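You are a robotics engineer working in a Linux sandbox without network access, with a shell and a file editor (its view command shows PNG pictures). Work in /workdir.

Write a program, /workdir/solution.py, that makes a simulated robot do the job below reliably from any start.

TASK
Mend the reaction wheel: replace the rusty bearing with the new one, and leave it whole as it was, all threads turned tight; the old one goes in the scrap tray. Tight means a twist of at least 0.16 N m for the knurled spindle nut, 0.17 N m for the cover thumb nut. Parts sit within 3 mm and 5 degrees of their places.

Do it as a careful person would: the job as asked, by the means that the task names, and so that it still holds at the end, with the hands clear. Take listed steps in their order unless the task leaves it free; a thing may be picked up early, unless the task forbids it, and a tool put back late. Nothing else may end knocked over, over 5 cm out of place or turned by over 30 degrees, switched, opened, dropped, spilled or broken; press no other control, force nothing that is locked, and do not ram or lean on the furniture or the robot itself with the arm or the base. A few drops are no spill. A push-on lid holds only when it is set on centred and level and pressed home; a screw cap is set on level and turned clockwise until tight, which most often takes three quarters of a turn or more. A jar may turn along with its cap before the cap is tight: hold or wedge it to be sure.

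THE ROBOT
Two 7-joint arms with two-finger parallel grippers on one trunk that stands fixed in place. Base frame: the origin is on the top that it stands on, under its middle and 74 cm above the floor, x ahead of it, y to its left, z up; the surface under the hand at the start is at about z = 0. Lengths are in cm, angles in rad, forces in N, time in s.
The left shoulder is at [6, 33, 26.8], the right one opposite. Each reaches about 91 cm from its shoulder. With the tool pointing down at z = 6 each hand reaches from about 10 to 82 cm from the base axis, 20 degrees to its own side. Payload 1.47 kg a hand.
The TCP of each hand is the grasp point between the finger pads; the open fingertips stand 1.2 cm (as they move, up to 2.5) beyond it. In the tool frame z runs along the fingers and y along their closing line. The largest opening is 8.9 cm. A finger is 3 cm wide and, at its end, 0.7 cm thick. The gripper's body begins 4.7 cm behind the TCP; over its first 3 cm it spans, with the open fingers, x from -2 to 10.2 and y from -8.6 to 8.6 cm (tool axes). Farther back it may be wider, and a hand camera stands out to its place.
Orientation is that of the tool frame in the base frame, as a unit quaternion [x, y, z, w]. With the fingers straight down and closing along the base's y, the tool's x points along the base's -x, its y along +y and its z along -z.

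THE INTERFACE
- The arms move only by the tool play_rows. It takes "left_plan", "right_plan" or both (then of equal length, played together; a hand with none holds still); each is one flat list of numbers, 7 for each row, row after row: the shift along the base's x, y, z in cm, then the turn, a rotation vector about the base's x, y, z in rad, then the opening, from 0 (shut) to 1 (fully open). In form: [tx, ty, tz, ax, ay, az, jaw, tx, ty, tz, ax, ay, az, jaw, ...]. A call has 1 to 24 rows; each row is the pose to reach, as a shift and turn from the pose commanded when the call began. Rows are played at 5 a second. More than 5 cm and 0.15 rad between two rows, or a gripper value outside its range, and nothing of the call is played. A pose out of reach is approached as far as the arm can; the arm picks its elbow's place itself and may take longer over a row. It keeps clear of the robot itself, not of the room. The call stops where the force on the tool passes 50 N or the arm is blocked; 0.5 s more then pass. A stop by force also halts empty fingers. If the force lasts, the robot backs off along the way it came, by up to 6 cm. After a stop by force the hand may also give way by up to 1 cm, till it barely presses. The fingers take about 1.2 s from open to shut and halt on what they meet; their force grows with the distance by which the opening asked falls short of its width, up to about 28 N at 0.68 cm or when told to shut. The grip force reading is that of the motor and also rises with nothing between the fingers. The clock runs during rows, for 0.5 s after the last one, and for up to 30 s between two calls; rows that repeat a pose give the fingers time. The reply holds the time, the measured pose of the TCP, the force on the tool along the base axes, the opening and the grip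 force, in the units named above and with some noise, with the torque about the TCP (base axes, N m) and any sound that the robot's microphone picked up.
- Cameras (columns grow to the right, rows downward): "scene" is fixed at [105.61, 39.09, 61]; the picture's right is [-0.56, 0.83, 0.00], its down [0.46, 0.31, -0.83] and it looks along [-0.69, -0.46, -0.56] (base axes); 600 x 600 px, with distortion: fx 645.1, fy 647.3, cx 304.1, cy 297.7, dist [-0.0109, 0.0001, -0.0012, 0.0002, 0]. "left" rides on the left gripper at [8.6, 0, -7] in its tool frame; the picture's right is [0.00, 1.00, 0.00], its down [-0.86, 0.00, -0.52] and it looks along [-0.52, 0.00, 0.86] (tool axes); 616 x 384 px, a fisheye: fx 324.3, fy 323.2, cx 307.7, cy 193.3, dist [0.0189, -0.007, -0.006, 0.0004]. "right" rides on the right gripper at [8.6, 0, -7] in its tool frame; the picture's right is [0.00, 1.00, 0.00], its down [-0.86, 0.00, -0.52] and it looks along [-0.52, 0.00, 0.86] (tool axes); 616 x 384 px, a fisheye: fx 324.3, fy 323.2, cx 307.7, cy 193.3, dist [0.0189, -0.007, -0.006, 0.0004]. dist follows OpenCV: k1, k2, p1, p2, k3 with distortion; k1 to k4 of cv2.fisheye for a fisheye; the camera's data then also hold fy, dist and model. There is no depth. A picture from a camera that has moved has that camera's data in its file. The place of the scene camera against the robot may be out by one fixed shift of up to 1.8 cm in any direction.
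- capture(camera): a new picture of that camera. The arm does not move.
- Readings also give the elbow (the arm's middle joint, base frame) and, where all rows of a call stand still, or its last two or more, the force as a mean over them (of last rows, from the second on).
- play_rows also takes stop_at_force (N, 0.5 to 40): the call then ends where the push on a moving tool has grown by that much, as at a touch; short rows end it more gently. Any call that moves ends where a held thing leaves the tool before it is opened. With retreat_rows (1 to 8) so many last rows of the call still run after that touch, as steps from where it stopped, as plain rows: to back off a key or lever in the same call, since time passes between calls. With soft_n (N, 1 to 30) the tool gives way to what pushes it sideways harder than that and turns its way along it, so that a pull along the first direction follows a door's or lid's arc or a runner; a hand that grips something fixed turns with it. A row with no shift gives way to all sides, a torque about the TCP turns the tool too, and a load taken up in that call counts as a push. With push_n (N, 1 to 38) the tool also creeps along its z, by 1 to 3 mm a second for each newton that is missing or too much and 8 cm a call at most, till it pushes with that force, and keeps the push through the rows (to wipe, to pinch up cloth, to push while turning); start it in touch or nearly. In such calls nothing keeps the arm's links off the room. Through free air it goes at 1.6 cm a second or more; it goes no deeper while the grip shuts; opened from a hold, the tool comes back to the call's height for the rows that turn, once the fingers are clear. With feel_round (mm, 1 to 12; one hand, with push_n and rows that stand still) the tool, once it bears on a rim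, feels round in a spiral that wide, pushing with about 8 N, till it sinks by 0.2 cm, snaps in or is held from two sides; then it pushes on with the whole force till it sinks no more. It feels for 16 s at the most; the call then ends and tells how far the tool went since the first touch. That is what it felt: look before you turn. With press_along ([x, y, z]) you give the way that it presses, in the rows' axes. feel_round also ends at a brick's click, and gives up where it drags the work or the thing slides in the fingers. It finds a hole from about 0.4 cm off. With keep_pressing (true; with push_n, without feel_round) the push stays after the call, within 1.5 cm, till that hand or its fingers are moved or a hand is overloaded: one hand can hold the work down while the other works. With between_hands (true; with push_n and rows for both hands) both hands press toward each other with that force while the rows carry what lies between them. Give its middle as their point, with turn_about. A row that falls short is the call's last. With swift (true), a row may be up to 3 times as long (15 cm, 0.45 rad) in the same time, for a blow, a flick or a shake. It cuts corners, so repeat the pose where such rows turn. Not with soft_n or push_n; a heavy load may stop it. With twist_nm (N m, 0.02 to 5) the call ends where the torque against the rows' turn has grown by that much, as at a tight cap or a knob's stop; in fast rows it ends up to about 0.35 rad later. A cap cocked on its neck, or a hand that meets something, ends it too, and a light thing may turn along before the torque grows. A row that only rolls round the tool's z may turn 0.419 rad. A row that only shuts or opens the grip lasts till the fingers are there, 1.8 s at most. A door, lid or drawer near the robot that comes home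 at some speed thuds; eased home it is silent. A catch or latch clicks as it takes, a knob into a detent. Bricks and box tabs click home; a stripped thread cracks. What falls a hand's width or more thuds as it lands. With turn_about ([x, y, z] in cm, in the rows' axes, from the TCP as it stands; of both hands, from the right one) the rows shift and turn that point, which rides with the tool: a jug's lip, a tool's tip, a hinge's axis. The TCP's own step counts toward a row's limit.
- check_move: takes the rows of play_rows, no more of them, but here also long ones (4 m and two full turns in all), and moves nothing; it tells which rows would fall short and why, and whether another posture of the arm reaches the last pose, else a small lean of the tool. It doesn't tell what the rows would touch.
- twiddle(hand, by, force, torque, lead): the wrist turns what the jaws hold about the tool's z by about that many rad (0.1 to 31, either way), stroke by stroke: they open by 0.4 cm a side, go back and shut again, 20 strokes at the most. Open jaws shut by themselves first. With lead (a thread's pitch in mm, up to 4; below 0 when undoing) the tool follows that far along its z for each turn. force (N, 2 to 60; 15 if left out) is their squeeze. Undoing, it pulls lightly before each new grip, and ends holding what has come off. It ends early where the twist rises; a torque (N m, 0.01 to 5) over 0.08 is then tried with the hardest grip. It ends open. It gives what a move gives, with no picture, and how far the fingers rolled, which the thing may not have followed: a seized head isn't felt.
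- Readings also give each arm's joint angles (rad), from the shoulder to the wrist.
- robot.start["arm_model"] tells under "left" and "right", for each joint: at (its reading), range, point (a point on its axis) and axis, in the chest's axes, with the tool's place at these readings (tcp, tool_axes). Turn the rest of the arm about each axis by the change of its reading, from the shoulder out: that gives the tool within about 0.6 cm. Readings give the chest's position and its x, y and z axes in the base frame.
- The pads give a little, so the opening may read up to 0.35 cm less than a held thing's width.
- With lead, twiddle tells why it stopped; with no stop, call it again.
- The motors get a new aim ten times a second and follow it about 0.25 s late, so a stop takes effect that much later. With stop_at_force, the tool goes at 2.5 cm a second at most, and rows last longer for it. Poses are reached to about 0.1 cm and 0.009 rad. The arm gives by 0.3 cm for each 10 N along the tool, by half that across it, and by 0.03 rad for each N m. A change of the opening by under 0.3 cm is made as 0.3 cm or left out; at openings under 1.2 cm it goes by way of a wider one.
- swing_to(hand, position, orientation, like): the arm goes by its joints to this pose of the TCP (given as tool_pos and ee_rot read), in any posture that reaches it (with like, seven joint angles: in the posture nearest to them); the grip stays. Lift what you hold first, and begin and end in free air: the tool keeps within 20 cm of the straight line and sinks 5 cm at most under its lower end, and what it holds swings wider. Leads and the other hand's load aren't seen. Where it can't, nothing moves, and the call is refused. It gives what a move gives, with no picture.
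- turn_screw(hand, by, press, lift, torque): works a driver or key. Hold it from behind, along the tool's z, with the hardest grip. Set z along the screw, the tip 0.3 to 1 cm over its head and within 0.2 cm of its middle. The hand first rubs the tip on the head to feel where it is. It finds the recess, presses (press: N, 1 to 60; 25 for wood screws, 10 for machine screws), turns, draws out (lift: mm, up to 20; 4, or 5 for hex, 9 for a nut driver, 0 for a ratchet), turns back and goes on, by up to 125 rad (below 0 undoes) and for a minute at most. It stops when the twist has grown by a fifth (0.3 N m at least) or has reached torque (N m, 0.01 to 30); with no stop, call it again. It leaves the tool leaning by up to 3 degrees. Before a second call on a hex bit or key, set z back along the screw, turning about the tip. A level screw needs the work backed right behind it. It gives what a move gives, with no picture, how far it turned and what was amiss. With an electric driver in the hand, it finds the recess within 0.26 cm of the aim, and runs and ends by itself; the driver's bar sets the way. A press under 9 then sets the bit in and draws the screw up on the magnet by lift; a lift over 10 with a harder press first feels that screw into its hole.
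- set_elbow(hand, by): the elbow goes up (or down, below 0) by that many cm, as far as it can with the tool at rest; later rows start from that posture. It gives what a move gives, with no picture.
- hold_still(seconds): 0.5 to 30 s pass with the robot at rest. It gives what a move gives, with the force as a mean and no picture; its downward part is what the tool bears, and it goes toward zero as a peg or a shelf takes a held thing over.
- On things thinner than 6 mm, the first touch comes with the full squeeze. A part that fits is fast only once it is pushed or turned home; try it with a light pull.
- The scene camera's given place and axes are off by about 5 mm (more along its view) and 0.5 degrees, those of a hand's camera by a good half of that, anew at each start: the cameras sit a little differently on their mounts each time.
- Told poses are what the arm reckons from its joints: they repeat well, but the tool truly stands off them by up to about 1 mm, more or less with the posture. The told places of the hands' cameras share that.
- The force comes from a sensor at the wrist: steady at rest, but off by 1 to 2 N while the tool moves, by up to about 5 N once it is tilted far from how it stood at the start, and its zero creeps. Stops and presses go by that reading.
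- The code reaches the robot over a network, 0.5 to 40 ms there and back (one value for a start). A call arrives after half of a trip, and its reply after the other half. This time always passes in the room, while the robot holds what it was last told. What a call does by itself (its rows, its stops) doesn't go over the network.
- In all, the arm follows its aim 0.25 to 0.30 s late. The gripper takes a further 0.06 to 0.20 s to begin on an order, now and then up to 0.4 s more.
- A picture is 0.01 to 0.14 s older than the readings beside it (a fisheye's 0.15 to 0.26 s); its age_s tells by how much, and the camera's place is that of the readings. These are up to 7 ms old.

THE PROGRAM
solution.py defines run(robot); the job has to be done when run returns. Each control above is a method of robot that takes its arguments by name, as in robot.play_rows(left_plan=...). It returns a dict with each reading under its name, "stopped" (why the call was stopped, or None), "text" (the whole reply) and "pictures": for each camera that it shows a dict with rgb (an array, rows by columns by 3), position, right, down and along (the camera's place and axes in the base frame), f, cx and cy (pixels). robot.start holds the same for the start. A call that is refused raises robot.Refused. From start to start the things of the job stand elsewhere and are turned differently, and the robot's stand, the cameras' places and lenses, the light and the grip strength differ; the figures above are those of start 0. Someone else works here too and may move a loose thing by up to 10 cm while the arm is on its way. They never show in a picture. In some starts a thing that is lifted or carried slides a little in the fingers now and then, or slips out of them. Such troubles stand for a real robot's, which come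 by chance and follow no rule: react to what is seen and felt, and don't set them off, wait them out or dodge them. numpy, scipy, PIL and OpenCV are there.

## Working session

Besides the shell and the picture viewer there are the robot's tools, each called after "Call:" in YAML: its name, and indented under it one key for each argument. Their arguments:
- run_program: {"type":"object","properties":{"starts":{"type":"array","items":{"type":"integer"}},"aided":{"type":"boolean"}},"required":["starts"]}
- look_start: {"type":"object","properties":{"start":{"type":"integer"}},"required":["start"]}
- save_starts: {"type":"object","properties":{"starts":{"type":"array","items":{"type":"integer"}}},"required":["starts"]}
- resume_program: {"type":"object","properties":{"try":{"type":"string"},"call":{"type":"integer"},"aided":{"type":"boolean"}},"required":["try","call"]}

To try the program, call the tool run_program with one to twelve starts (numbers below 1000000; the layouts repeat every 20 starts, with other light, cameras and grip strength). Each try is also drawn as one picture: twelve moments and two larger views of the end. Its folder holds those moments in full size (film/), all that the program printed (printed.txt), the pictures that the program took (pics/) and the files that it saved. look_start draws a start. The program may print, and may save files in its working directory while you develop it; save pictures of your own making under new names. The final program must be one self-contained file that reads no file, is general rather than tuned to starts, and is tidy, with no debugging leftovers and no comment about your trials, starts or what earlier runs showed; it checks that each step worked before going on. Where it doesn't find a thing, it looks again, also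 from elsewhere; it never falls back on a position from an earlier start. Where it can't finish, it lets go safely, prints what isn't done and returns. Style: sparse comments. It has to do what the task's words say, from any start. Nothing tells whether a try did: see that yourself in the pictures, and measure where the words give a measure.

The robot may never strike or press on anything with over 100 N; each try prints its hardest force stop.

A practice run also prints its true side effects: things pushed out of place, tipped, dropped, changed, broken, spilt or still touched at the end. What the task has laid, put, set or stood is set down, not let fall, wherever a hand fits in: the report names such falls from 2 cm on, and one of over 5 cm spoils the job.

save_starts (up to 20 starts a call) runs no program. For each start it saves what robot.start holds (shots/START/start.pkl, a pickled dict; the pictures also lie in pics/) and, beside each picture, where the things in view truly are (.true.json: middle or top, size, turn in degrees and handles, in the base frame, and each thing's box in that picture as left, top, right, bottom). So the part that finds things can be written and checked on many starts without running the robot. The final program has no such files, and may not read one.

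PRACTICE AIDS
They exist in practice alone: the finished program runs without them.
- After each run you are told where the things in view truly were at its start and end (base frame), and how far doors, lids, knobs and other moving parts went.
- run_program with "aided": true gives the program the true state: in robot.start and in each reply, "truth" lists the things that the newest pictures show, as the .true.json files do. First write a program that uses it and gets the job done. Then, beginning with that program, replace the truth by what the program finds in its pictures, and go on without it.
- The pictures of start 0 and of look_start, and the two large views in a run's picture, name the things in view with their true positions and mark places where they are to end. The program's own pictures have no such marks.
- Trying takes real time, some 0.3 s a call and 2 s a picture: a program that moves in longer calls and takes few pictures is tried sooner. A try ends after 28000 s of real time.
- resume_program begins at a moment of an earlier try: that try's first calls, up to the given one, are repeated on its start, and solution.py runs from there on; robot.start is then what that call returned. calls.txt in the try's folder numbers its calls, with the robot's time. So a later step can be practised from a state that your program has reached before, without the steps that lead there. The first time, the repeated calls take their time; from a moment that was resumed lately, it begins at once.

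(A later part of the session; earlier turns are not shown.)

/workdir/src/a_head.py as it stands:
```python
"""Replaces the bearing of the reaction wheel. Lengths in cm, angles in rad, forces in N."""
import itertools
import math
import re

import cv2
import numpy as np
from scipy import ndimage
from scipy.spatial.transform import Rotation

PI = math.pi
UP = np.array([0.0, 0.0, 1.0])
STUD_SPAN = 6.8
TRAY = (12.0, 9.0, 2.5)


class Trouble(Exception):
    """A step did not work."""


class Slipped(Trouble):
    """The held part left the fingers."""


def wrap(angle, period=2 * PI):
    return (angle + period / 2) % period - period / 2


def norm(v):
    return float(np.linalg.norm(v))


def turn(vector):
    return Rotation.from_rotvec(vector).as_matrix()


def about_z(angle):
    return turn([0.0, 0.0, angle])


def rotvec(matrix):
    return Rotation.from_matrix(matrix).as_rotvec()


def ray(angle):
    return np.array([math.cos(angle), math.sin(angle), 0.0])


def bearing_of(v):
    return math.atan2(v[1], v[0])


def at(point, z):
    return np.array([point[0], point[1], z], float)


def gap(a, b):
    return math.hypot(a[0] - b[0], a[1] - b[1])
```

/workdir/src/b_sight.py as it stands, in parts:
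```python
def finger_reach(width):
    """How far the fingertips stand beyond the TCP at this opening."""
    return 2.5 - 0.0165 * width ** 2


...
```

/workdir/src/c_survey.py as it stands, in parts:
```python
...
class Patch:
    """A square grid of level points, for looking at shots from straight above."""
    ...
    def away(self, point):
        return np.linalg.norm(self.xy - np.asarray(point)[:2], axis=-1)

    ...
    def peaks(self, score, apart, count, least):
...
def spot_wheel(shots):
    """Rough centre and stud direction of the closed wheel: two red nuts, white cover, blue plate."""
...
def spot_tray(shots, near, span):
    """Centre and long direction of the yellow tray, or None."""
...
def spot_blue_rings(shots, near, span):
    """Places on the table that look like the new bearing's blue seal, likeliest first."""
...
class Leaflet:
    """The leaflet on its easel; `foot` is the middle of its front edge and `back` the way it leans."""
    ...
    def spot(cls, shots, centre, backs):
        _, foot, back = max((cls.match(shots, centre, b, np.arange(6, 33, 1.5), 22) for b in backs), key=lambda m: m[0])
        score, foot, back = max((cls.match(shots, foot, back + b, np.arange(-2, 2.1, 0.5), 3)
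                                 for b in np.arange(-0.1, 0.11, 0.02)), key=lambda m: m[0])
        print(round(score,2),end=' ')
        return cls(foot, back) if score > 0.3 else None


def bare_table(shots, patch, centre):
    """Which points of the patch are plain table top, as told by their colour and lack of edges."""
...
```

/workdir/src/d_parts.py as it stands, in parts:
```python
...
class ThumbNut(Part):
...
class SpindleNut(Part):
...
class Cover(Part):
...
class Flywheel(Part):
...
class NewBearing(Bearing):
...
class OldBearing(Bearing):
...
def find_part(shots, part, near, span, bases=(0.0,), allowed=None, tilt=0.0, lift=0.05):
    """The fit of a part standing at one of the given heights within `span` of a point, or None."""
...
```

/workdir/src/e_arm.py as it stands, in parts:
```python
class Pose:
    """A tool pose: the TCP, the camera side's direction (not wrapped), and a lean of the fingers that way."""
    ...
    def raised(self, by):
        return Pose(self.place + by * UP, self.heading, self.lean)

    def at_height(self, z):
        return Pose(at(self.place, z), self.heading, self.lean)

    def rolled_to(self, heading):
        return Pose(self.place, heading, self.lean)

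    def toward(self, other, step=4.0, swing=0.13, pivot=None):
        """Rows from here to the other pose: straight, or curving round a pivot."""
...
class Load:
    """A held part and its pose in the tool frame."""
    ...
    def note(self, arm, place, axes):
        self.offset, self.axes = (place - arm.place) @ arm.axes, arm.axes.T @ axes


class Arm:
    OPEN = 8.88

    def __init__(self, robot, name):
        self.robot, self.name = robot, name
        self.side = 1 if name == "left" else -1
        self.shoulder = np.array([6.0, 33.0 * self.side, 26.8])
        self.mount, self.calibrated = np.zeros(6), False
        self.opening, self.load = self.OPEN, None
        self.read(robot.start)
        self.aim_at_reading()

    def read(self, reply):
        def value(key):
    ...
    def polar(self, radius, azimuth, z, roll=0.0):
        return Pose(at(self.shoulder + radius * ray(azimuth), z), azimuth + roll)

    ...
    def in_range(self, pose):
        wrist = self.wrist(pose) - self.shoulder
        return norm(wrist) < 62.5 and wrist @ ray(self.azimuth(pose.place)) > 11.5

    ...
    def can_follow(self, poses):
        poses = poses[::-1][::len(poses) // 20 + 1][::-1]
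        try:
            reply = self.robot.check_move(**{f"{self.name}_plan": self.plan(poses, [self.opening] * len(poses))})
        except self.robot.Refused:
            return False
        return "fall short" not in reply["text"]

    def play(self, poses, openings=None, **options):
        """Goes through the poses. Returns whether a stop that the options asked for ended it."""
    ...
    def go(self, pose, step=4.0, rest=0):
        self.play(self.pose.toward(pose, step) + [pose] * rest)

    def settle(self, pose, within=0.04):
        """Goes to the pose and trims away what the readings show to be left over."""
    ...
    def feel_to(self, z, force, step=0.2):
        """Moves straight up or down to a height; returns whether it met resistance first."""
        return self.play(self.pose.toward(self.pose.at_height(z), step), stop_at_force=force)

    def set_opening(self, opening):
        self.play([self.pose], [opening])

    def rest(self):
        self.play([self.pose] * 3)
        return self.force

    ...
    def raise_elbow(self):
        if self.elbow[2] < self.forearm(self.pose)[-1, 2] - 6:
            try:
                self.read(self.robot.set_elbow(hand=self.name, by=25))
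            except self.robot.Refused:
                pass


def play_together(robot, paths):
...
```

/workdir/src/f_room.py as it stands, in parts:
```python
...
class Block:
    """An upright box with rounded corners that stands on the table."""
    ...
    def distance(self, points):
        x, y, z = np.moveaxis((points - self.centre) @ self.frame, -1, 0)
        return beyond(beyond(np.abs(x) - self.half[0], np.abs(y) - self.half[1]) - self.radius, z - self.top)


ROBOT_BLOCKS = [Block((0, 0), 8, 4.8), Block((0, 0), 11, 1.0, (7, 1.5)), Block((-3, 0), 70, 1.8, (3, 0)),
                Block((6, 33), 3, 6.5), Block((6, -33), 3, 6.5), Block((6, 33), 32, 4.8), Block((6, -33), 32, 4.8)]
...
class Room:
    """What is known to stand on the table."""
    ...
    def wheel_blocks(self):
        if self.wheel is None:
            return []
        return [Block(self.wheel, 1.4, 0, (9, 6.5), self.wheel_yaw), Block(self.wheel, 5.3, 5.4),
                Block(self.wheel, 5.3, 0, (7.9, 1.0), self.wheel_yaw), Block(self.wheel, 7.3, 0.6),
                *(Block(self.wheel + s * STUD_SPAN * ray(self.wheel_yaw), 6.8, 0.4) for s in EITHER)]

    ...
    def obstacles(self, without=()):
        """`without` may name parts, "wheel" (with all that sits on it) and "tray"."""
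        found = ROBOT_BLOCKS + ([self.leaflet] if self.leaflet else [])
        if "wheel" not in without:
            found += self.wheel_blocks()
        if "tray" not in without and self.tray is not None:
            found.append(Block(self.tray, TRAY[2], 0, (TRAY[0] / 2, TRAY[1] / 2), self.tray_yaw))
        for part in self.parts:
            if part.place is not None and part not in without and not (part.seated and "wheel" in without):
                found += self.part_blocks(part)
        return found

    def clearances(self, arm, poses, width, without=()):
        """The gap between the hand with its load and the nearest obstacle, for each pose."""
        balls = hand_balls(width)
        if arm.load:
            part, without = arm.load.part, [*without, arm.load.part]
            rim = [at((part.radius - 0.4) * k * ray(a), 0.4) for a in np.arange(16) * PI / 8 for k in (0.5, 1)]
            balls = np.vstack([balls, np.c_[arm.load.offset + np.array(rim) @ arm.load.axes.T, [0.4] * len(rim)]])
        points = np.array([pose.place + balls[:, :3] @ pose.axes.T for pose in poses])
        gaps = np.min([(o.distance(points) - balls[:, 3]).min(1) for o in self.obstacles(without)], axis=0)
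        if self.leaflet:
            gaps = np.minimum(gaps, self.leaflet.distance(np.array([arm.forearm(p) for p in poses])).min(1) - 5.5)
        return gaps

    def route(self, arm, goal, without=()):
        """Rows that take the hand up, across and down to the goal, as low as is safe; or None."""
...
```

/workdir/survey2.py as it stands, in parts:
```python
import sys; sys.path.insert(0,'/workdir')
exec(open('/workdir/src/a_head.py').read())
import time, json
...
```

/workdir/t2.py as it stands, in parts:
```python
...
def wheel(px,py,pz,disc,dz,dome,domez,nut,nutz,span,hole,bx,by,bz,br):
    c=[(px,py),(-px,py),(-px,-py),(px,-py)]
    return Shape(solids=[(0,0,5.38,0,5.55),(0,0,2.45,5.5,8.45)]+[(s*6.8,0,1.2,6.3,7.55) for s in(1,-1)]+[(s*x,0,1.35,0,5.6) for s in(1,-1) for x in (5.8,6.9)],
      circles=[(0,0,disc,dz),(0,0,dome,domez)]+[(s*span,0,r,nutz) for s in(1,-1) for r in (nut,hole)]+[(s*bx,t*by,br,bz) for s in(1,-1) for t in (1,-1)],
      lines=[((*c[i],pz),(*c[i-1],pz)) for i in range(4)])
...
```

```bash
cd /workdir; python3 - <<'E'
s=open('src/e_arm.py').read()
s=s.replace('''        self.offset, self.axes = (place - arm.place) @ arm.axes, arm.axes.T @ axes
''','''        self.offset, self.axes = (place - arm.place) @ arm.axes, arm.axes.T @ axes

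    @property
    def lean(self):
        """The lean of the tool at which the part is level."""
        lean = math.atan2(self.axes[0, 2], -self.axes[2, 2])
        return lean if abs(lean) > 0.02 else 0.0

    def pose_for(self, place, heading, lean=None):
        pose = Pose(place, heading, self.lean if lean is None else lean)
        pose.place = pose.place - pose.axes @ self.offset
        return pose

    def heading_for(self, yaw):
        return yaw - bearing_of(Pose(UP, 0, self.lean).axes @ self.axes[:, 0])
''')
open('src/e_arm.py','w').write(s)
s=open('src/f_room.py').read()
s=s.replace('''        if "tray" not in without and self.tray is not None:
            found.append(Block(self.tray, TRAY[2], 0, (TRAY[0] / 2, TRAY[1] / 2), self.tray_yaw))
''','''        if self.tray is not None:
            found += [Block(self.tray + (TRAY[i] / 2 - 0.15) * s * ray(self.tray_yaw + i * PI / 2), TRAY[2], 0,
                            (0.15, TRAY[1 - i] / 2), self.tray_yaw + i * PI / 2) for i in (0, 1) for s in EITHER]
''').replace('''may name parts, "wheel" (with all that sits on it) and "tray".''','''may name parts, and "wheel" for the wheel with all that sits on it.''')
s=s.replace('''    def clearances(self''','''    def in_tray(self, place):
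        return (np.abs((place - self.tray) @ about_z(self.tray_yaw))[:2] < np.array(TRAY[:2]) / 2 - 1.0).all()

    def clearances(self''')
open('src/f_room.py','w').write(s)
s=open('src/c_survey.py').read()
s=s.replace("        print(round(score,2),end=' ')\n","")
open('src/c_survey.py','w').write(s)
E
cat > src/g_job.py <<'E'
HOVER = 7.0
ROLL_LIMIT = 2.3
TIGHT_TWISTS = (0.27, 0.23, 0.2)


class Job:
    def __init__(self, robot):
        self.robot = robot
        self.arms = [Arm(robot, "left"), Arm(robot, "right")]
        self.arm = self.main = self.arms[0]
        self.thumb_nuts = [ThumbNut(), ThumbNut()]
        self.cover, self.spindle_nut, self.flywheel = Cover(), SpindleNut(), Flywheel()
        self.old, self.new = OldBearing(), NewBearing()
        self.stack = [*self.thumb_nuts, self.cover, self.spindle_nut, self.flywheel, self.old]
        self.room = Room([*self.stack, self.new])
        self.table = self.table_room = None
        self.taken_spots, self.lost = [], set()

    # Moving about

    def look(self):
        shot = self.arm.look()
        shot.screen = self.room.leaflet
        return shot

    def travel(self, goal, without=()):
        self.arm.raise_elbow()
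        rows = self.room.route(self.arm, goal, without)
        if rows is None:
            raise Trouble(f"no clear way for the {self.arm.name} arm to {goal.place.round()}")
        self.arm.play(rows + [goal])

    def use(self, arm):
        """Makes this the working arm and takes the other one out of its way."""
        if arm is not self.arm:
            self.travel(self.parked(self.arm))
            self.arm = arm

    @staticmethod
    def parked(arm):
        return arm.polar(30, 0.7 * arm.side, 38)

    def reachable(self, arm, pose):
        """Asks the robot whether the arm can come down to the pose."""
        high = arm.polar(np.clip(gap(pose.place, arm.shoulder), 28, 50), arm.azimuth(pose.place), 30)
        rows = arm.pose.raised(3).toward(high, 12, 0.6, arm.shoulder) if gap(arm.pose.place, pose.place) > 25 else []
        before = rows[-1] if rows else arm.pose
        return arm.can_follow(rows + before.toward(pose.raised(HOVER), 12, 0.6, arm.shoulder) + [pose])

    def best_pose(self, options, width, without=(), least=0.3):
        """The cheapest of the (cost, arm, pose) options that has room and is in reach."""
        ranked = []
        for cost, arm, pose in options:
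            if arm.in_range(pose) and arm.in_range(pose.raised(HOVER)):
                room = self.room.clearances(arm, [pose, pose.raised(3), pose.raised(HOVER)], width, without).min()
                roll = abs(pose.heading - arm.azimuth(pose.place))
                if room > least and roll < ROLL_LIMIT:
                    ranked.append((cost + 0.4 * roll - min(room, 2.5), arm, pose))
        failed = []
        for _, arm, pose in sorted(ranked, key=lambda r: r[0]):
            if any(a is arm and abs(p.heading - pose.heading) < 0.5 and abs(p.lean - pose.lean) < 0.1
                   and gap(p.place, pose.place) < 2 for a, p in failed):
                continue
            if self.reachable(arm, pose):
                return arm, pose
            failed.append((arm, pose))
            if len(failed) > 12:
                break
        raise Trouble("no way to get the hand there")

    def views_over(self, point, z, rolls, reach=52):
        """Pictures from above a point, with the hand rolled several ways."""
        arm, shots = self.arm, []
        radius = np.clip(gap(point, arm.shoulder), 22, reach)
        for roll in sorted(rolls, reverse=arm.roll > 0):
            pose = arm.polar(radius, arm.azimuth(point), z, roll)
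            if self.room.clearances(arm, [pose], arm.opening)[0] > 1.0:
                try:
                    self.travel(pose)
                except Slipped:
                    raise
                except Trouble:
                    continue
                shots.append(self.look())
        return shots

    # Getting to know the bench

    def sweep(self, radius, azimuth):
        """Both hands look round from high up."""
        shots = []
        play_together(self.robot, {a: a.pose.toward(a.pose.at_height(36)) for a in self.arms})
        senses = {a: math.copysign(1, a.roll) for a in self.arms}
        for i, roll in enumerate((2.3, 0.77, -0.77, -2.3)):
            goals = {a: a.polar(radius, azimuth * a.side, 36, roll * senses[a]) for a in self.arms}
            play_together(self.robot, {a: a.pose.toward(goal, 4, 0.4 if i else 0.13, a.shoulder) + [goal]
                                       for a, goal in goals.items()})
            shots += [a.look() for a in self.arms]
        return shots

    def survey(self):
        room, shots = self.room, []
        for radius, azimuth in ((28, -0.3), (46, -0.2), (32, 0.9)):
            shots += self.sweep(radius, azimuth)
            found = spot_wheel(shots)
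            if found:
                break
        else:
            raise Trouble("the wheel was not found")
        self.place_wheel(*found)
        backs = [room.wheel_yaw + s * PI / 2 + d for s in EITHER for d in np.arange(-0.56, 0.57, 0.08)]
        room.leaflet = Leaflet.spot(shots, room.wheel, backs)
        self.note_loose_things(shots)

        self.arm = self.main = max(self.arms, key=self.merit)
        idle = next(a for a in self.arms if a is not self.main)
        idle.play(idle.pose.toward(self.parked(idle), pivot=idle.shoulder))
        high = self.views_over(room.wheel, 34, (-2.2, -0.75, 0.75, 2.2), 48)
        for shot in shots + high:
            shot.screen = None
        room.leaflet = (Leaflet.spot(shots + high, room.wheel, backs)
                        or Leaflet.spot(shots + high, room.wheel, np.arange(0, 2 * PI, 0.08)))
        self.calibrate(high)
        self.note_loose_things(shots + high)
        self.map_table(shots + high)
        if room.tray is None:
            self.find_tray()
        if self.new.place is None:
            self.search(self.new)

    def place_wheel(self, centre, yaw):
        self.room.wheel, self.room.wheel_yaw = at(centre, 0), yaw
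        for part in self.room.parts:
            part.seat = at(centre, part.seat_z)
        for nut, side in zip(self.thumb_nuts, EITHER):
            nut.seat = nut.seat + side * STUD_SPAN * ray(yaw)
        for part in self.stack:
            part.place, part.axes, part.seated = part.seat, about_z(yaw), True

    def note_loose_things(self, shots):
        room = self.room
        for shot in shots:
            shot.screen = room.leaflet
        room.tray, room.tray_yaw = spot_tray(shots, room.wheel, 55) or (None, 0.0)
        plate = room.wheel_blocks()[0]
        rings = [at(xy, 0) for xy, score in spot_blue_rings(shots, room.wheel, 55) if score > 0.3]
        self.new.place = next((p for p in rings if plate.distance(p) > 1.0), None)

    def map_table(self, shots):
        """For each point of the table, how far bare top reaches round it."""
        self.table = Patch(self.room.wheel, 50, 0.5)
        room = ndimage.distance_transform_edt(np.pad(bare_table(shots, self.table, self.room.wheel), 1))[1:-1, 1:-1]
        room *= self.table.step
        regions, _ = ndimage.label(room > 2.5)
        beside_wheel = np.unique(regions[(self.table.away(self.room.wheel) < 17) & (regions > 0)])
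        self.table_room = room * np.isin(regions, beside_wheel)

    def free_rolls(self, arm, place, width, swivel=0.0):
        """The widest run of headings at which the hand has room at this place on the wheel."""
        headings = arm.azimuth(place) - swivel + np.linspace(-ROLL_LIMIT, ROLL_LIMIT, 47)
        poses = [Pose(place, h) for h in headings]
        free = np.minimum(*(self.room.clearances(arm, [p.raised(z) for p in poses], width, ["wheel"]) for z in (0, 4))) > 0.7
        runs, count = ndimage.label(free & arm.in_range(poses[0]) & arm.in_range(poses[0].raised(HOVER)))
        if not count:
            return headings[23], headings[23]
        run = headings[runs == np.bincount(runs)[1:].argmax() + 1]
        return run[0], run[-1]

    def merit(self, arm):
        """How well an arm is placed for the job."""
        sites = [nut.seat + nut.grip * UP for nut in (*self.thumb_nuts, self.spindle_nut)]
        strokes = [np.ptp(self.free_rolls(arm, site, 4.0)) for site in sites]
        radii = [gap(site, arm.shoulder) for site in sites]
        errands = [arm.in_range(Pose(at(p, 3), 0)) for p in (self.room.tray, self.new.place) if p is not None]
        return (3 * min(min(strokes), 2.5) + 0.3 * sum(strokes) + 0.7 * sum(errands)
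                - 0.15 * max(0, 27 - min(radii)) - 0.1 * max(0, max(radii) - 50))

    def calibrate(self, high):
        """Fits the wheel's pose and the camera's mount together, from all sides and two distances."""
        room, arm = self.room, self.arm
        fit = Fit(high, WHEEL, room.wheel, about_z(room.wheel_yaw), [1, 1, 0.5, 0, 0, 0.1], (8, 6, 4, 3, 2)) if high else None
        if fit and fit.support > 0.25:
            self.place_wheel(fit.place, fit.yaw)
        shots = list(high)
        for heights in ((12.5, 16, 12.5, 16), (15, 13, 19, 13), (20, 14, 14, 20)):
            for roll, z in zip(sorted((-2.2, -0.75, 0.75, 2.2), reverse=arm.roll > 0), heights):
                shots += self.views_over(room.wheel, z, [roll], 66)
            if len(shots) < len(high) + 2:
                continue
            fit = Fit(shots, WHEEL, room.wheel, about_z(room.wheel_yaw),
                      [1, 1, 0.01, 0, 0, 0.1] + [0.3] * 3 + [0.005] * 3, (12, 9, 6, 4, 3, 2, 1.5))
            if fit.support > 0.35:
                arm.mount[:], arm.calibrated = fit.mount, True
                self.place_wheel(fit.place, fit.yaw)
                return
        raise Trouble("the wheel could not be measured")

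    # Finding loose things

    def sight(self, part, shots, near, span, bases=(0.0,), tilt=0.0):
        """Looks for the part in the shots and notes where it is."""
        others = [p for p in self.room.parts if p is not part and p.place is not None and p not in self.lost
                  and not p.seated and p.radius < 2]

        def allowed(place):
            on_wheel = self.room.wheel_blocks()[0].distance(at(place, 0)) < 0
            return (place[2] > 0.6) == on_wheel and all(gap(place, p.place) > 1.8 for p in others)

        lift = 0.05 if self.arm.calibrated and len(bases) == 1 else 0.3
        fit = find_part(shots, part, near, span, bases, allowed, tilt, lift)
        if fit:
            part.place, part.axes = fit.place, fit.axes
            self.lost.discard(part)
            part.seated = gap(fit.place, part.seat) < 0.4 and fit.place[2] < part.entry_z - 0.1
        return fit

    def search(self, part):
        """Looks for a part from ever more places."""
        room = self.room
        self.lost.add(part)
        near = room.wheel if part.place is None else part.place
        part.place = None
        self.open_hand(Arm.OPEN)
        for point, z, span in ((near, 18, 16), (near, 28, 28), (room.wheel, 30, 45), (self.arm.polar(30, 0, 0).place, 30, 40)):
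            shots = self.views_over(point, z, (-1.9, 0, 1.9), 64 if z < 20 else 54)
            if not shots:
                continue
            if self.sight(part, shots, point, span):
                return
            if gap(point, room.wheel) < span and self.sight(part, shots, room.wheel, 10, np.arange(1, 8.6, 0.5), 0.15):
                return
        raise Trouble(f"the {part.name} was not found")

    def find_tray(self):
        room = self.room
        near = room.wheel if room.tray is None else room.tray
        for point, z, span in ((near, 26, 25), (room.wheel, 33, 55), (self.arm.polar(30, 0, 0).place, 33, 50)):
            shots = self.views_over(point, z, (-1.9, 0, 1.9))
            found = shots and spot_tray(shots, point, span)
            if found:
                room.tray, room.tray_yaw = found
                return
        raise Trouble("the scrap tray was not found")

    # Picking up and laying down

    def open_hand(self, opening):
        if abs(self.arm.opening - opening) > 0.05:
            self.arm.set_opening(opening)

    def grasps(self, part, arms):
        """(cost, arm, pose) for the ways to take hold of a part."""
        for arm in arms:
            azimuth = arm.azimuth(part.place)
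            headings = [(0.0, azimuth + roll) for roll in np.arange(-2.1, 2.2, 0.3)]
            if part.keyed:
                ears = azimuth + wrap(bearing_of(part.axes[:, 0]) - azimuth, PI)
                headings = [(3.0, h) for _, h in headings] + [(0.0, ears + k * PI) for k in (-1, 0, 1)]
            for (cost, heading), lean in itertools.product(headings, (0, 0.2, 0.35, 0.5, 0.7, -0.2)):
                if not lean or not part.seated and abs(heading - azimuth) < 1.0:
                    yield cost + 4 * bool(lean) + 4 * abs(lean) + 8 * (arm is not self.main), arm, self.grasp(part, heading, lean)

    @staticmethod
    def grasp(part, heading, lean):
        """The pose that holds the part's axis between the pads, with the fingertips as low as when upright."""
        tip = finger_reach(part.width)
        rise = part.grip - tip + tip * math.cos(lean) + 1.4 * abs(math.sin(lean))
        back = (rise - part.height + 0.4) * math.tan(lean)
        return Pose(part.place + rise * UP - back * ray(heading), heading, lean)

    def pick_up(self, part):
        opening = part.width + (1.2 if part.seated else 2.2)
        without = [part, "wheel"] if part.place[2] > 0.6 else [part]
        for _ in range(4):
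            arm, pose = self.best_pose(self.grasps(part, self.arms), opening, without)
            self.use(arm)
            self.travel(pose.raised(HOVER))
            if part.place[2] > 0.6:
                break
            self.open_hand(max(opening, 7.0))
            believed, ears = part.place, bearing_of(part.axes[:, 0])
            shot = self.look()
            if not (self.sight(part, [shot], believed, 1.5, [believed[2]]) or self.sight(part, [shot], believed, 13)):
                self.search(part)
                without = [part, "wheel"] if part.place[2] > 0.6 else [part]
                continue
            part.place[2] = believed[2] if gap(part.place, believed) < 1.5 else 0.0
            swing = wrap(bearing_of(part.axes[:, 0]) - ears, PI) * part.keyed
            if gap(part.place, believed) < 1.2 and abs(swing) < 0.15:
                pose = self.grasp(part, pose.heading + swing, pose.lean)
                break
        else:
            raise Trouble(f"the {part.name} does not stay where it is seen")
        self.open_hand(opening)
        self.come_down(pose, part)
        self.close_on(part)
        self.lift(part)

    def come_down(self, pose, part):
        """Brings the open fingers down round a part."""
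        arm = self.arm
        arm.settle(pose.raised(part.height + finger_reach(arm.opening) - part.grip + 0.8), 0.06)
        if arm.feel_to(pose.place[2], 7, 0.45):
            arm.feel_to(arm.pose.place[2] + 3, 20, 0.5)
            if not part.seated:
                self.lost.add(part)
            raise Trouble(f"the fingers met something at the {part.name}")

    def close_on(self, part):
        arm = self.arm
        arm.play([arm.pose] * 2, [0, 0])
        if abs(arm.width - part.width) > 0.35:
            arm.set_opening(part.width + 1.5)
            self.lost.add(part)
            raise Trouble(f"the fingers missed the {part.name}")
        self.note_load(part)

    def note_load(self, part):
        load = self.arm.load = Load(part, self.arm)
        load.offset[1] = 0.0

    def lift(self, part):
        """Draws the held part straight up, off its pin if it sits on one."""
        arm = self.arm
        on_wheel = part.place[2] > 0.6
        top = arm.pose.place[2] + (part.entry_z + 0.6 - part.place[2] if on_wheel else 0)
        for _ in range(5):
            if arm.pose.place[2] > top - 0.05 or not arm.feel_to(top, 14, 0.4):
                break
            self.give_way()
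        else:
            raise Trouble(f"the {part.name} sticks")
        part.seated = False
        arm.go(arm.pose.raised(1.6 if on_wheel else 5.0), 1.7)

    def give_way(self):
        """Moves sideways with whatever pushes on the held part."""
        arm = self.arm
        shift = np.clip(0.015 * at(arm.rest(), 0), -0.15, 0.15)
        arm.go(Pose(arm.pose.place + shift, arm.pose.heading, arm.pose.lean))

    def check_load(self):
        """Measures how far the held part has slid down the fingers. Returns whether it was seen."""
        arm, load = self.arm, self.arm.load
        shot = self.look()
        place, axes = arm.place + arm.axes @ load.offset, arm.axes @ load.axes
        wide = load.part.radius > 2
        leeway = [0.1, 0.1, 0.4, 0.03, 0.03, 0.05 * load.part.keyed] if wide else [0.015, 0.015, 0.3, 0, 0, 0]
        fits = [Fit([shot], load.part.shape, place - slide * UP, axes, leeway, (6, 4, 3, 2, 1.5) if wide else (4, 3, 2, 1.5))
                for slide in (0, -0.25, 0.25, 0.5, 0.75, 1.0)]
        fit = max(fits, key=lambda f: f.support - 0.05 * norm(f.place - place))
        if fit.support < 0.35:
            return False
        if norm(fit.place - place) > 0.2 or norm(rotvec(fit.axes @ axes.T)) > 0.025:
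            load.note(arm, fit.place, fit.axes)
        return True

    def free_spots(self, part, arms):
        """Places on bare table for a part, the roomiest and nearest first."""
        room, points = self.room, self.table.points(0.0)
        space = np.min([o.distance(points) for o in room.obstacles([part])], axis=0)
        for spot in self.taken_spots:
            space = np.minimum(space, self.table.away(spot) - 4)
        space = np.minimum(space, self.table_room) - part.radius
        score = np.minimum(space, 7.0) - 0.12 * self.table.away(room.wheel) - 50 * (space < 1.5)
        for arm in arms:
            radius = self.table.away(arm.shoulder)
            score = score - 0.5 * np.maximum(np.abs(radius - 43) - 15, 0) - 50 * (np.abs(radius - 44) > 22)
        for tall in ROBOT_BLOCKS + [room.leaflet] * bool(room.leaflet):
            score = score - 0.4 * np.maximum(13 - tall.distance(points + 10 * UP), 0)
        return [at(xy, 0) for xy, _ in self.table.peaks(score, 5, 6, -20)]

    def put_aside(self, part, arms=None):
        """Lays a part on a free bit of table that the given arms can reach."""
        self.hold(part)
        arm, load = self.arm, self.arm.load
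        options = [(0.7 * rank, arm, load.pose_for(spot, arm.azimuth(spot) + roll))
                   for rank, spot in enumerate(self.free_spots(part, arms or {arm, self.main}))
                   for roll in np.arange(-1.8, 1.9, 0.3)]
        _, pose = self.best_pose(options, part.width + 2.2)
        spot = at(pose.place + pose.axes @ load.offset, 0)
        self.travel(pose.raised(5.0))
        self.check_load()
        self.lay_down(load.pose_for(spot, pose.heading), spot, 1.6)
        self.sight(part, [self.look()], spot, 2.0)
        part.place[2] = 0.0

    def lay_down(self, pose, spot, spread):
        arm, part = self.arm, self.arm.load.part
        arm.go(pose.at_height(arm.pose.place[2]))
        early = arm.feel_to(pose.place[2] + 0.7, 5, 0.45)
        if early and arm.pose.place[2] > pose.place[2] + 1.1:
            arm.go(pose.raised(5.0), 2)
            self.taken_spots.append(spot)
            raise Trouble(f"something lies where the {part.name} was to go")
        if not arm.feel_to(pose.place[2] - 0.8, 3.5, 0.17):
            arm.go(pose.raised(5.0), 2)
            self.taken_spots.append(spot)
            raise Trouble(f"nothing bears the {part.name} there")
        part.place, part.axes = spot.copy(), about_z(bearing_of(arm.axes @ arm.load.axes[:, 0]))
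        self.let_go(spread)

    def let_go(self, spread):
        arm = self.arm
        arm.load = None
        arm.set_opening(min(arm.width + spread, Arm.OPEN))
        arm.play([arm.pose.raised(z) for z in (0.6, 2, 4, HOVER - 1, HOVER, HOVER, HOVER)])

    def hold(self, part):
        """Gets the part into a hand, from wherever it is."""
        if self.arm.load:
            return
        if part in self.lost:
            self.search(part)
        if part.seated and part.pitch:
            self.use(self.main)
            self.unscrew(part)
        else:
            self.pick_up(part)

    def scrap(self, part):
        """Lays the part in the tray."""
        room = self.room
        self.hold(part)
        arm, load = self.arm, self.arm.load
        for _ in range(4):
            try:
                _, pose = self.best_pose(self.tray_poses(arm, load), part.width + 0.9, least=0.2)
            except Trouble:
                other = next(a for a in self.arms if a is not arm)
                self.put_aside(part, self.arms)
                self.pick_up(part, [other])
                arm, load = self.arm, self.arm.load
                continue
            self.travel(pose.raised(HOVER + 3 * arm.in_range(pose.raised(HOVER + 3))))
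            believed, believed_yaw = room.tray, room.tray_yaw
            found = spot_tray([self.look()], believed, 14)
            if not found:
                self.find_tray()
                continue
            room.tray, room.tray_yaw = found
            if gap(room.tray, believed) < 1.5 and abs(wrap(room.tray_yaw - believed_yaw, PI)) < 0.2:
                break
        else:
            raise Trouble("the tray cannot be reached")
        _, pose = self.best_pose(self.tray_poses(arm, load), part.width + 0.9, least=0.1)
        spot = at(pose.place + pose.axes @ load.offset, TRAY_FLOOR)
        self.travel(pose.raised(4.0))
        self.lay_down(pose, spot, 0.9)
        self.check_tray(part, [self.look()])

    def tray_poses(self, arm, load):
        for x, y, roll, lean in itertools.product((0, -2.5, 2.5), (0, -1, 1), np.arange(-2.1, 2.2, 0.3), (0, 0.2, 0.35, 0.5, -0.2)):
            spot = self.room.tray + about_z(self.room.tray_yaw) @ (x, y, TRAY_FLOOR + load.part.radius * abs(math.sin(lean)))
            if not lean or abs(roll) < 0.7:
                yield 0.3 * abs(x) + abs(y) + 8 * abs(lean), arm, load.pose_for(spot, arm.azimuth(spot) + roll, load.lean + lean)

    def check_tray(self, part, shots):
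        room = self.room
        for again in (False, True):
            shots = self.views_over(room.tray, 17, (-1.2, 1.2), 64) if again else shots
            if shots:
                room.tray, room.tray_yaw = spot_tray(shots, room.tray, 14) or (room.tray, room.tray_yaw)
                if self.sight(part, shots, room.tray, 6, [TRAY_FLOOR]) and room.in_tray(part.place):
                    return
        self.lost.add(part)
        raise Trouble(f"the {part.name} is not in the tray")

    # Threads

    def over_thread(self, nut, z):
        """Goes over a nut's thread. Returns the headings between which the hand can roll there."""
        arm, site, width = self.arm, at(nut.seat, z), nut.width + 1.0
        low, high = self.free_rolls(arm, site, width)
        options = [(abs(h - (low + high) / 2), arm, Pose(site, h)) for h in np.linspace(low, high, 9)]
        _, middle = self.best_pose(options, width, ["wheel"])
        self.travel(middle.raised(4.0), [nut])
        low, high = self.free_rolls(arm, site, width, arm.roll - middle.heading + arm.azimuth(site))
        ends = []
        for end in (low, high):
            tries = np.linspace(end, middle.heading, 6)[:-1]
            ends.append(next((h for h in tries if arm.can_follow([middle] + middle.toward(middle.rolled_to(h), swing=0.3))),
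                             middle.heading))
        if ends[1] - ends[0] < 0.6:
            raise Trouble(f"no room to turn the {nut.name}")
        return ends

    def stroke(self, nut, heading, step=0.4):
        """Rows that roll the hand to a heading and follow the thread's pitch."""
        pose = self.arm.pose
        end = Pose(pose.place + nut.pitch * (heading - pose.heading) / (2 * PI) * UP, heading)
        return pose.toward(end, swing=step)

    def roll_back(self, nut, heading):
        """Opens the fingers and rolls back on the thread's axis. Returns the force reading of the free hand."""
        arm = self.arm
        pose = Pose(at(nut.seat, nut.place[2] + nut.grip), arm.pose.heading)
        rows = [pose, pose] + pose.toward(pose.rolled_to(heading), swing=0.4)
        arm.play(rows + rows[-1:] * 2, [arm.opening] + [nut.width + 0.9] * (len(rows) + 1))
        return arm.force

    def held_down(self, rows, free_force):
        """Plays the rows with shut fingers, then pulls a little: is the nut still on its thread?"""
        pulled = rows[-1].raised(0.3)
        self.arm.play(rows + [pulled] * 4, [0] * (len(rows) + 4))
        return self.arm.force[2] - free_force[2] < -1.7

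    def unscrew(self, nut):
        arm = self.arm
        self.open_hand(nut.width + 1.2)
        low, high = self.over_thread(nut, nut.place[2] + nut.grip)
        arm.play([arm.pose] + arm.pose.toward(arm.pose.rolled_to(low), swing=0.4))
        self.come_down(Pose(nut.place + nut.grip * UP, low), nut)
        free_force = arm.rest()
        for _ in range(math.ceil(80 / (high - low))):
            rows = [arm.pose] + self.stroke(nut, high)
            held = self.held_down(rows, free_force)
            if abs(arm.width - nut.width) > 0.35:
                self.open_hand(nut.width + 1.2)
                self.lost.add(nut)
                raise Trouble(f"the fingers missed the {nut.name}")
            nut.place = at(nut.seat, min(rows[-1].place[2] - nut.grip, nut.start_z))
            if not held and not arm.feel_to(arm.pose.place[2] + 0.8, 5, 0.2):
                nut.place = at(nut.seat, arm.place[2] - nut.grip)
                self.note_load(nut)
                return self.lift(nut)
            free_force = self.roll_back(nut, low)
        raise Trouble(f"the {nut.name} does not come off")

    def feel_for_hole(self, force):
        arm = self.arm
        arm.play([arm.pose] * 2, push_n=force, feel_round=4)

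    def underside(self):
        return (self.arm.place + self.arm.axes @ self.arm.load.offset)[2]

    def start_thread(self, nut):
        """Sets the held nut on its thread and turns it until it has caught. Returns the stroke's headings."""
        arm, load = self.arm, self.arm.load
        low, high = self.over_thread(nut, nut.entry_z + load.offset[2] - 1.0)
        arm.play(arm.pose.toward(arm.pose.rolled_to(high), swing=0.13) + [arm.pose.rolled_to(high)] * 2)
        self.confirm_load()
        for attempt in range(4):
            arm.settle(load.pose_for(at(nut.seat, nut.entry_z + 0.4), high))
            free_force = arm.force
            arm.feel_to(nut.start_z + load.offset[2] - 0.4, 3, 0.13)
            if attempt or self.underside() > nut.start_z + 0.3:
                self.feel_for_hole(6)
            if self.underside() < nut.start_z + 0.3:
                pose = Pose(arm.pose.place, arm.pose.heading)
                arm.play([pose] + pose.toward(pose.rolled_to(low), swing=0.3), push_n=4, twist_nm=0.12)
                depth = self.underside()
                if self.held_down([arm.pose], free_force):
                    nut.place, nut.seated, arm.load = at(nut.seat, min(depth, nut.start_z)), True, None
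                    return low, high
            arm.go(arm.pose.at_height(nut.entry_z + load.offset[2] + 0.6), 0.7)
            arm.play(arm.pose.toward(Pose(arm.pose.place, high), swing=0.13))
        raise Trouble(f"the {nut.name} does not catch its thread")

    def screw_on(self, nut):
        arm = self.arm
        if arm.load:
            low, high = self.start_thread(nut)
        else:
            self.open_hand(nut.width + 1.2)
            low, high = self.over_thread(nut, nut.place[2] + nut.grip)
            self.come_down(Pose(at(nut.seat, nut.place[2] + nut.grip), arm.pose.heading), nut)
        for _ in range(math.ceil(80 / (high - low))):
            self.roll_back(nut, high)
            self.regrip(nut)
            seated = arm.play(self.stroke(nut, low), twist_nm=0.1)
            nut.place = at(nut.seat, max(nut.place[2] - nut.pitch * (high - arm.pose.heading) / (2 * PI), nut.seat_z))
            if seated and self.tighten(nut, low, high):
                self.let_go(1.2)
                return
        raise Trouble(f"the {nut.name} does not get tight")

    def regrip(self, nut):
        self.arm.play([self.arm.pose] * 2, [0, 0])
        if abs(self.arm.width - nut.width) > 0.35:
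            self.open_hand(nut.width + 1.2)
            self.lost.add(nut)
            raise Trouble(f"the fingers missed the {nut.name}")

    def tighten(self, nut, low, high):
        """Turns slowly from a fresh grip until the nut has twice withstood more than the twist asked for."""
        arm, stood = self.arm, 0
        middle = min((low + high) / 2 + 0.6, high)
        for twist in np.repeat(TIGHT_TWISTS, 2):
            self.roll_back(nut, middle)
            self.regrip(nut)
            stood += arm.play(self.stroke(nut, max(middle - 0.9, low), 0.04), twist_nm=float(twist))
            if stood == 2:
                return True
        return bool(stood)

    # Putting the wheel together

    def confirm_load(self):
        """Before an insertion: a part that sits badly in the fingers is laid down to be taken afresh."""
        load = self.arm.load
        seen = self.check_load()
        if not seen or abs(load.lean) > 0.06 or abs(load.offset[0]) > 0.3:
            self.put_aside(load.part)
            raise Trouble(f"the {load.part.name} shifted in the fingers")

    def slide_on(self, part):
        arm, load = self.arm, self.arm.load
        azimuth, above = arm.azimuth(part.seat), at(part.seat, part.entry_z + 2.0)
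        headings = azimuth + np.arange(-2.1, 2.2, 0.3)
        if part.keyed:
            headings = azimuth + wrap(load.heading_for(self.room.wheel_yaw) - azimuth, PI) + PI * np.array([-1, 0, 1])
        _, pose = self.best_pose([(0, arm, load.pose_for(part.seat, h)) for h in headings], part.width + 1.2, ["wheel"])
        self.travel(load.pose_for(above, pose.heading))
        self.confirm_load()
        heading = pose.heading + part.keyed * wrap(load.heading_for(self.room.wheel_yaw) - pose.heading, PI)
        for attempt in range(2):
            arm.go(load.pose_for(at(part.seat, part.entry_z + 1.2), heading))
            arm.settle(load.pose_for(at(part.seat, part.entry_z + 0.4), heading))
            for _ in range(4):
                arm.feel_to(arm.pose.place[2] - self.underside() + part.seat_z - 0.5, 4, 0.2)
                if self.underside() < part.seat_z + 0.3:
                    part.place, part.axes, part.seated = part.seat, about_z(self.room.wheel_yaw), True
                    return self.let_go(1.2)
                self.feel_for_hole(7)
            part.place = at(part.seat, self.underside())
            self.lift(part)
            self.confirm_load()
        self.put_aside(part)
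        raise Trouble(f"the {part.name} does not go down")

    def check_seat(self, part):
        """Measures the part's height on its axis."""
        for again in (False, True):
            shots = self.views_over(part.seat, part.seat_z + part.grip + HOVER + 2, (-1.2, 1.2), 66) if again else [self.look()]
            fits = [Fit(shots, part.shape, part.seat + z * UP, part.axes, [0.04, 0.04, 0.2, 0, 0, 0.02 * part.keyed], (3, 2, 1.5))
                    for z in np.arange(0, part.entry_z - part.seat_z + 0.3, 0.3) if shots]
            fit = max(fits, key=lambda f: f.support - 0.03 * f.place[2], default=None)
            if fit and fit.support > 0.35 and abs(fit.place[2] - part.seat_z) < 0.25:
                return
        if fit and fit.support > 0.35:
            part.place = at(part.seat, fit.place[2])
            self.put_aside(part)
        else:
            self.lost.add(part)
        raise Trouble(f"the {part.name} does not sit right")

    def put_on(self, part):
        if part in self.lost and not self.arm.load:
            self.search(part)
        if not part.seated:
            self.hold(part)
            if self.arm is not self.main or abs(self.arm.load.lean) > 0.06:
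                self.put_aside(part)
                self.hold(part)
                if self.arm is not self.main or abs(self.arm.load.lean) > 0.06:
                    raise Trouble(f"the {part.name} is not held upright")
        self.use(self.main)
        if part.pitch:
            self.screw_on(part)
        elif self.arm.load:
            self.slide_on(part)
        self.check_seat(part)

    # The whole job

    def back_off(self):
        """After trouble: gets the hand into free air, leaving a part that is stuck where it is."""
        arm = self.arm
        if arm.load and arm.pose.place[2] < 13 and arm.feel_to(13, 14, 0.4):
            self.lost.add(arm.load.part)
            arm.load.part.place, arm.load = at(arm.place, 0), None
        if not arm.load:
            self.open_hand(min(arm.width + 1.0, Arm.OPEN) if arm.opening == 0 else arm.opening)
            if arm.pose.place[2] < 13:
                arm.feel_to(13, 14, 0.5)

    def persist(self, step, part):
        for _ in range(7):
            try:
                return step(part)
            except Trouble as trouble:
                print(f"{trouble}; trying again")
                if isinstance(trouble, Slipped):
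                    self.lost.add(part)
                self.back_off()
        raise Trouble(f"giving up on the {part.name}")

    def steps(self):
        off = [(f"take off the {p.name}", self.put_aside, p) for p in self.stack[:-1]]
        on = [(f"fit the {p.name}", self.put_on, p) for p in [self.new, *self.stack[-2::-1]]]
        return off + [("lay the rusty bearing in the tray", self.scrap, self.old)] + on

    def withdraw(self):
        """Sets down what is held and takes the hand clear."""
        arm = self.arm
        for action in (self.back_off, lambda: arm.load and self.put_aside(arm.load.part),
                       lambda: arm.load and (arm.feel_to(2.4, 5, 0.4), self.let_go(1.2)),
                       lambda: self.travel(self.parked(arm))):
            try:
                action()
            except (Trouble, self.robot.Refused) as trouble:
                print(trouble)


def run(robot):
    job = Job(robot)
    steps = job.steps()
    try:
        job.survey()
        while steps:
            job.persist(*steps[0][1:])
            steps.pop(0)
    except (Trouble, robot.Refused) as trouble:
        print(f"Stopped: {trouble}. Not done: {'; '.join(name for name, _, _ in steps)}.")
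    job.withdraw()
    if not steps:
        print("The wheel is mended and the rusty bearing lies in the tray.")
E
python3 - <<'E'
s=open('/workdir/src/a_head.py').read()
s=s.replace("TRAY = (12.0, 9.0, 2.5)\n","TRAY = (12.0, 9.0, 2.5)\nTRAY_FLOOR = 0.4\n")
open('/workdir/src/a_head.py','w').write(s)
s=open('/workdir/src/g_job.py').read()
s=s.replace("def pick_up(self, part):","def pick_up(self, part, arms=None):").replace("self.grasps(part, self.arms)","self.grasps(part, arms or self.arms)")
open('/workdir/src/g_job.py','w').write(s)
E
```

```text
(no output)
```

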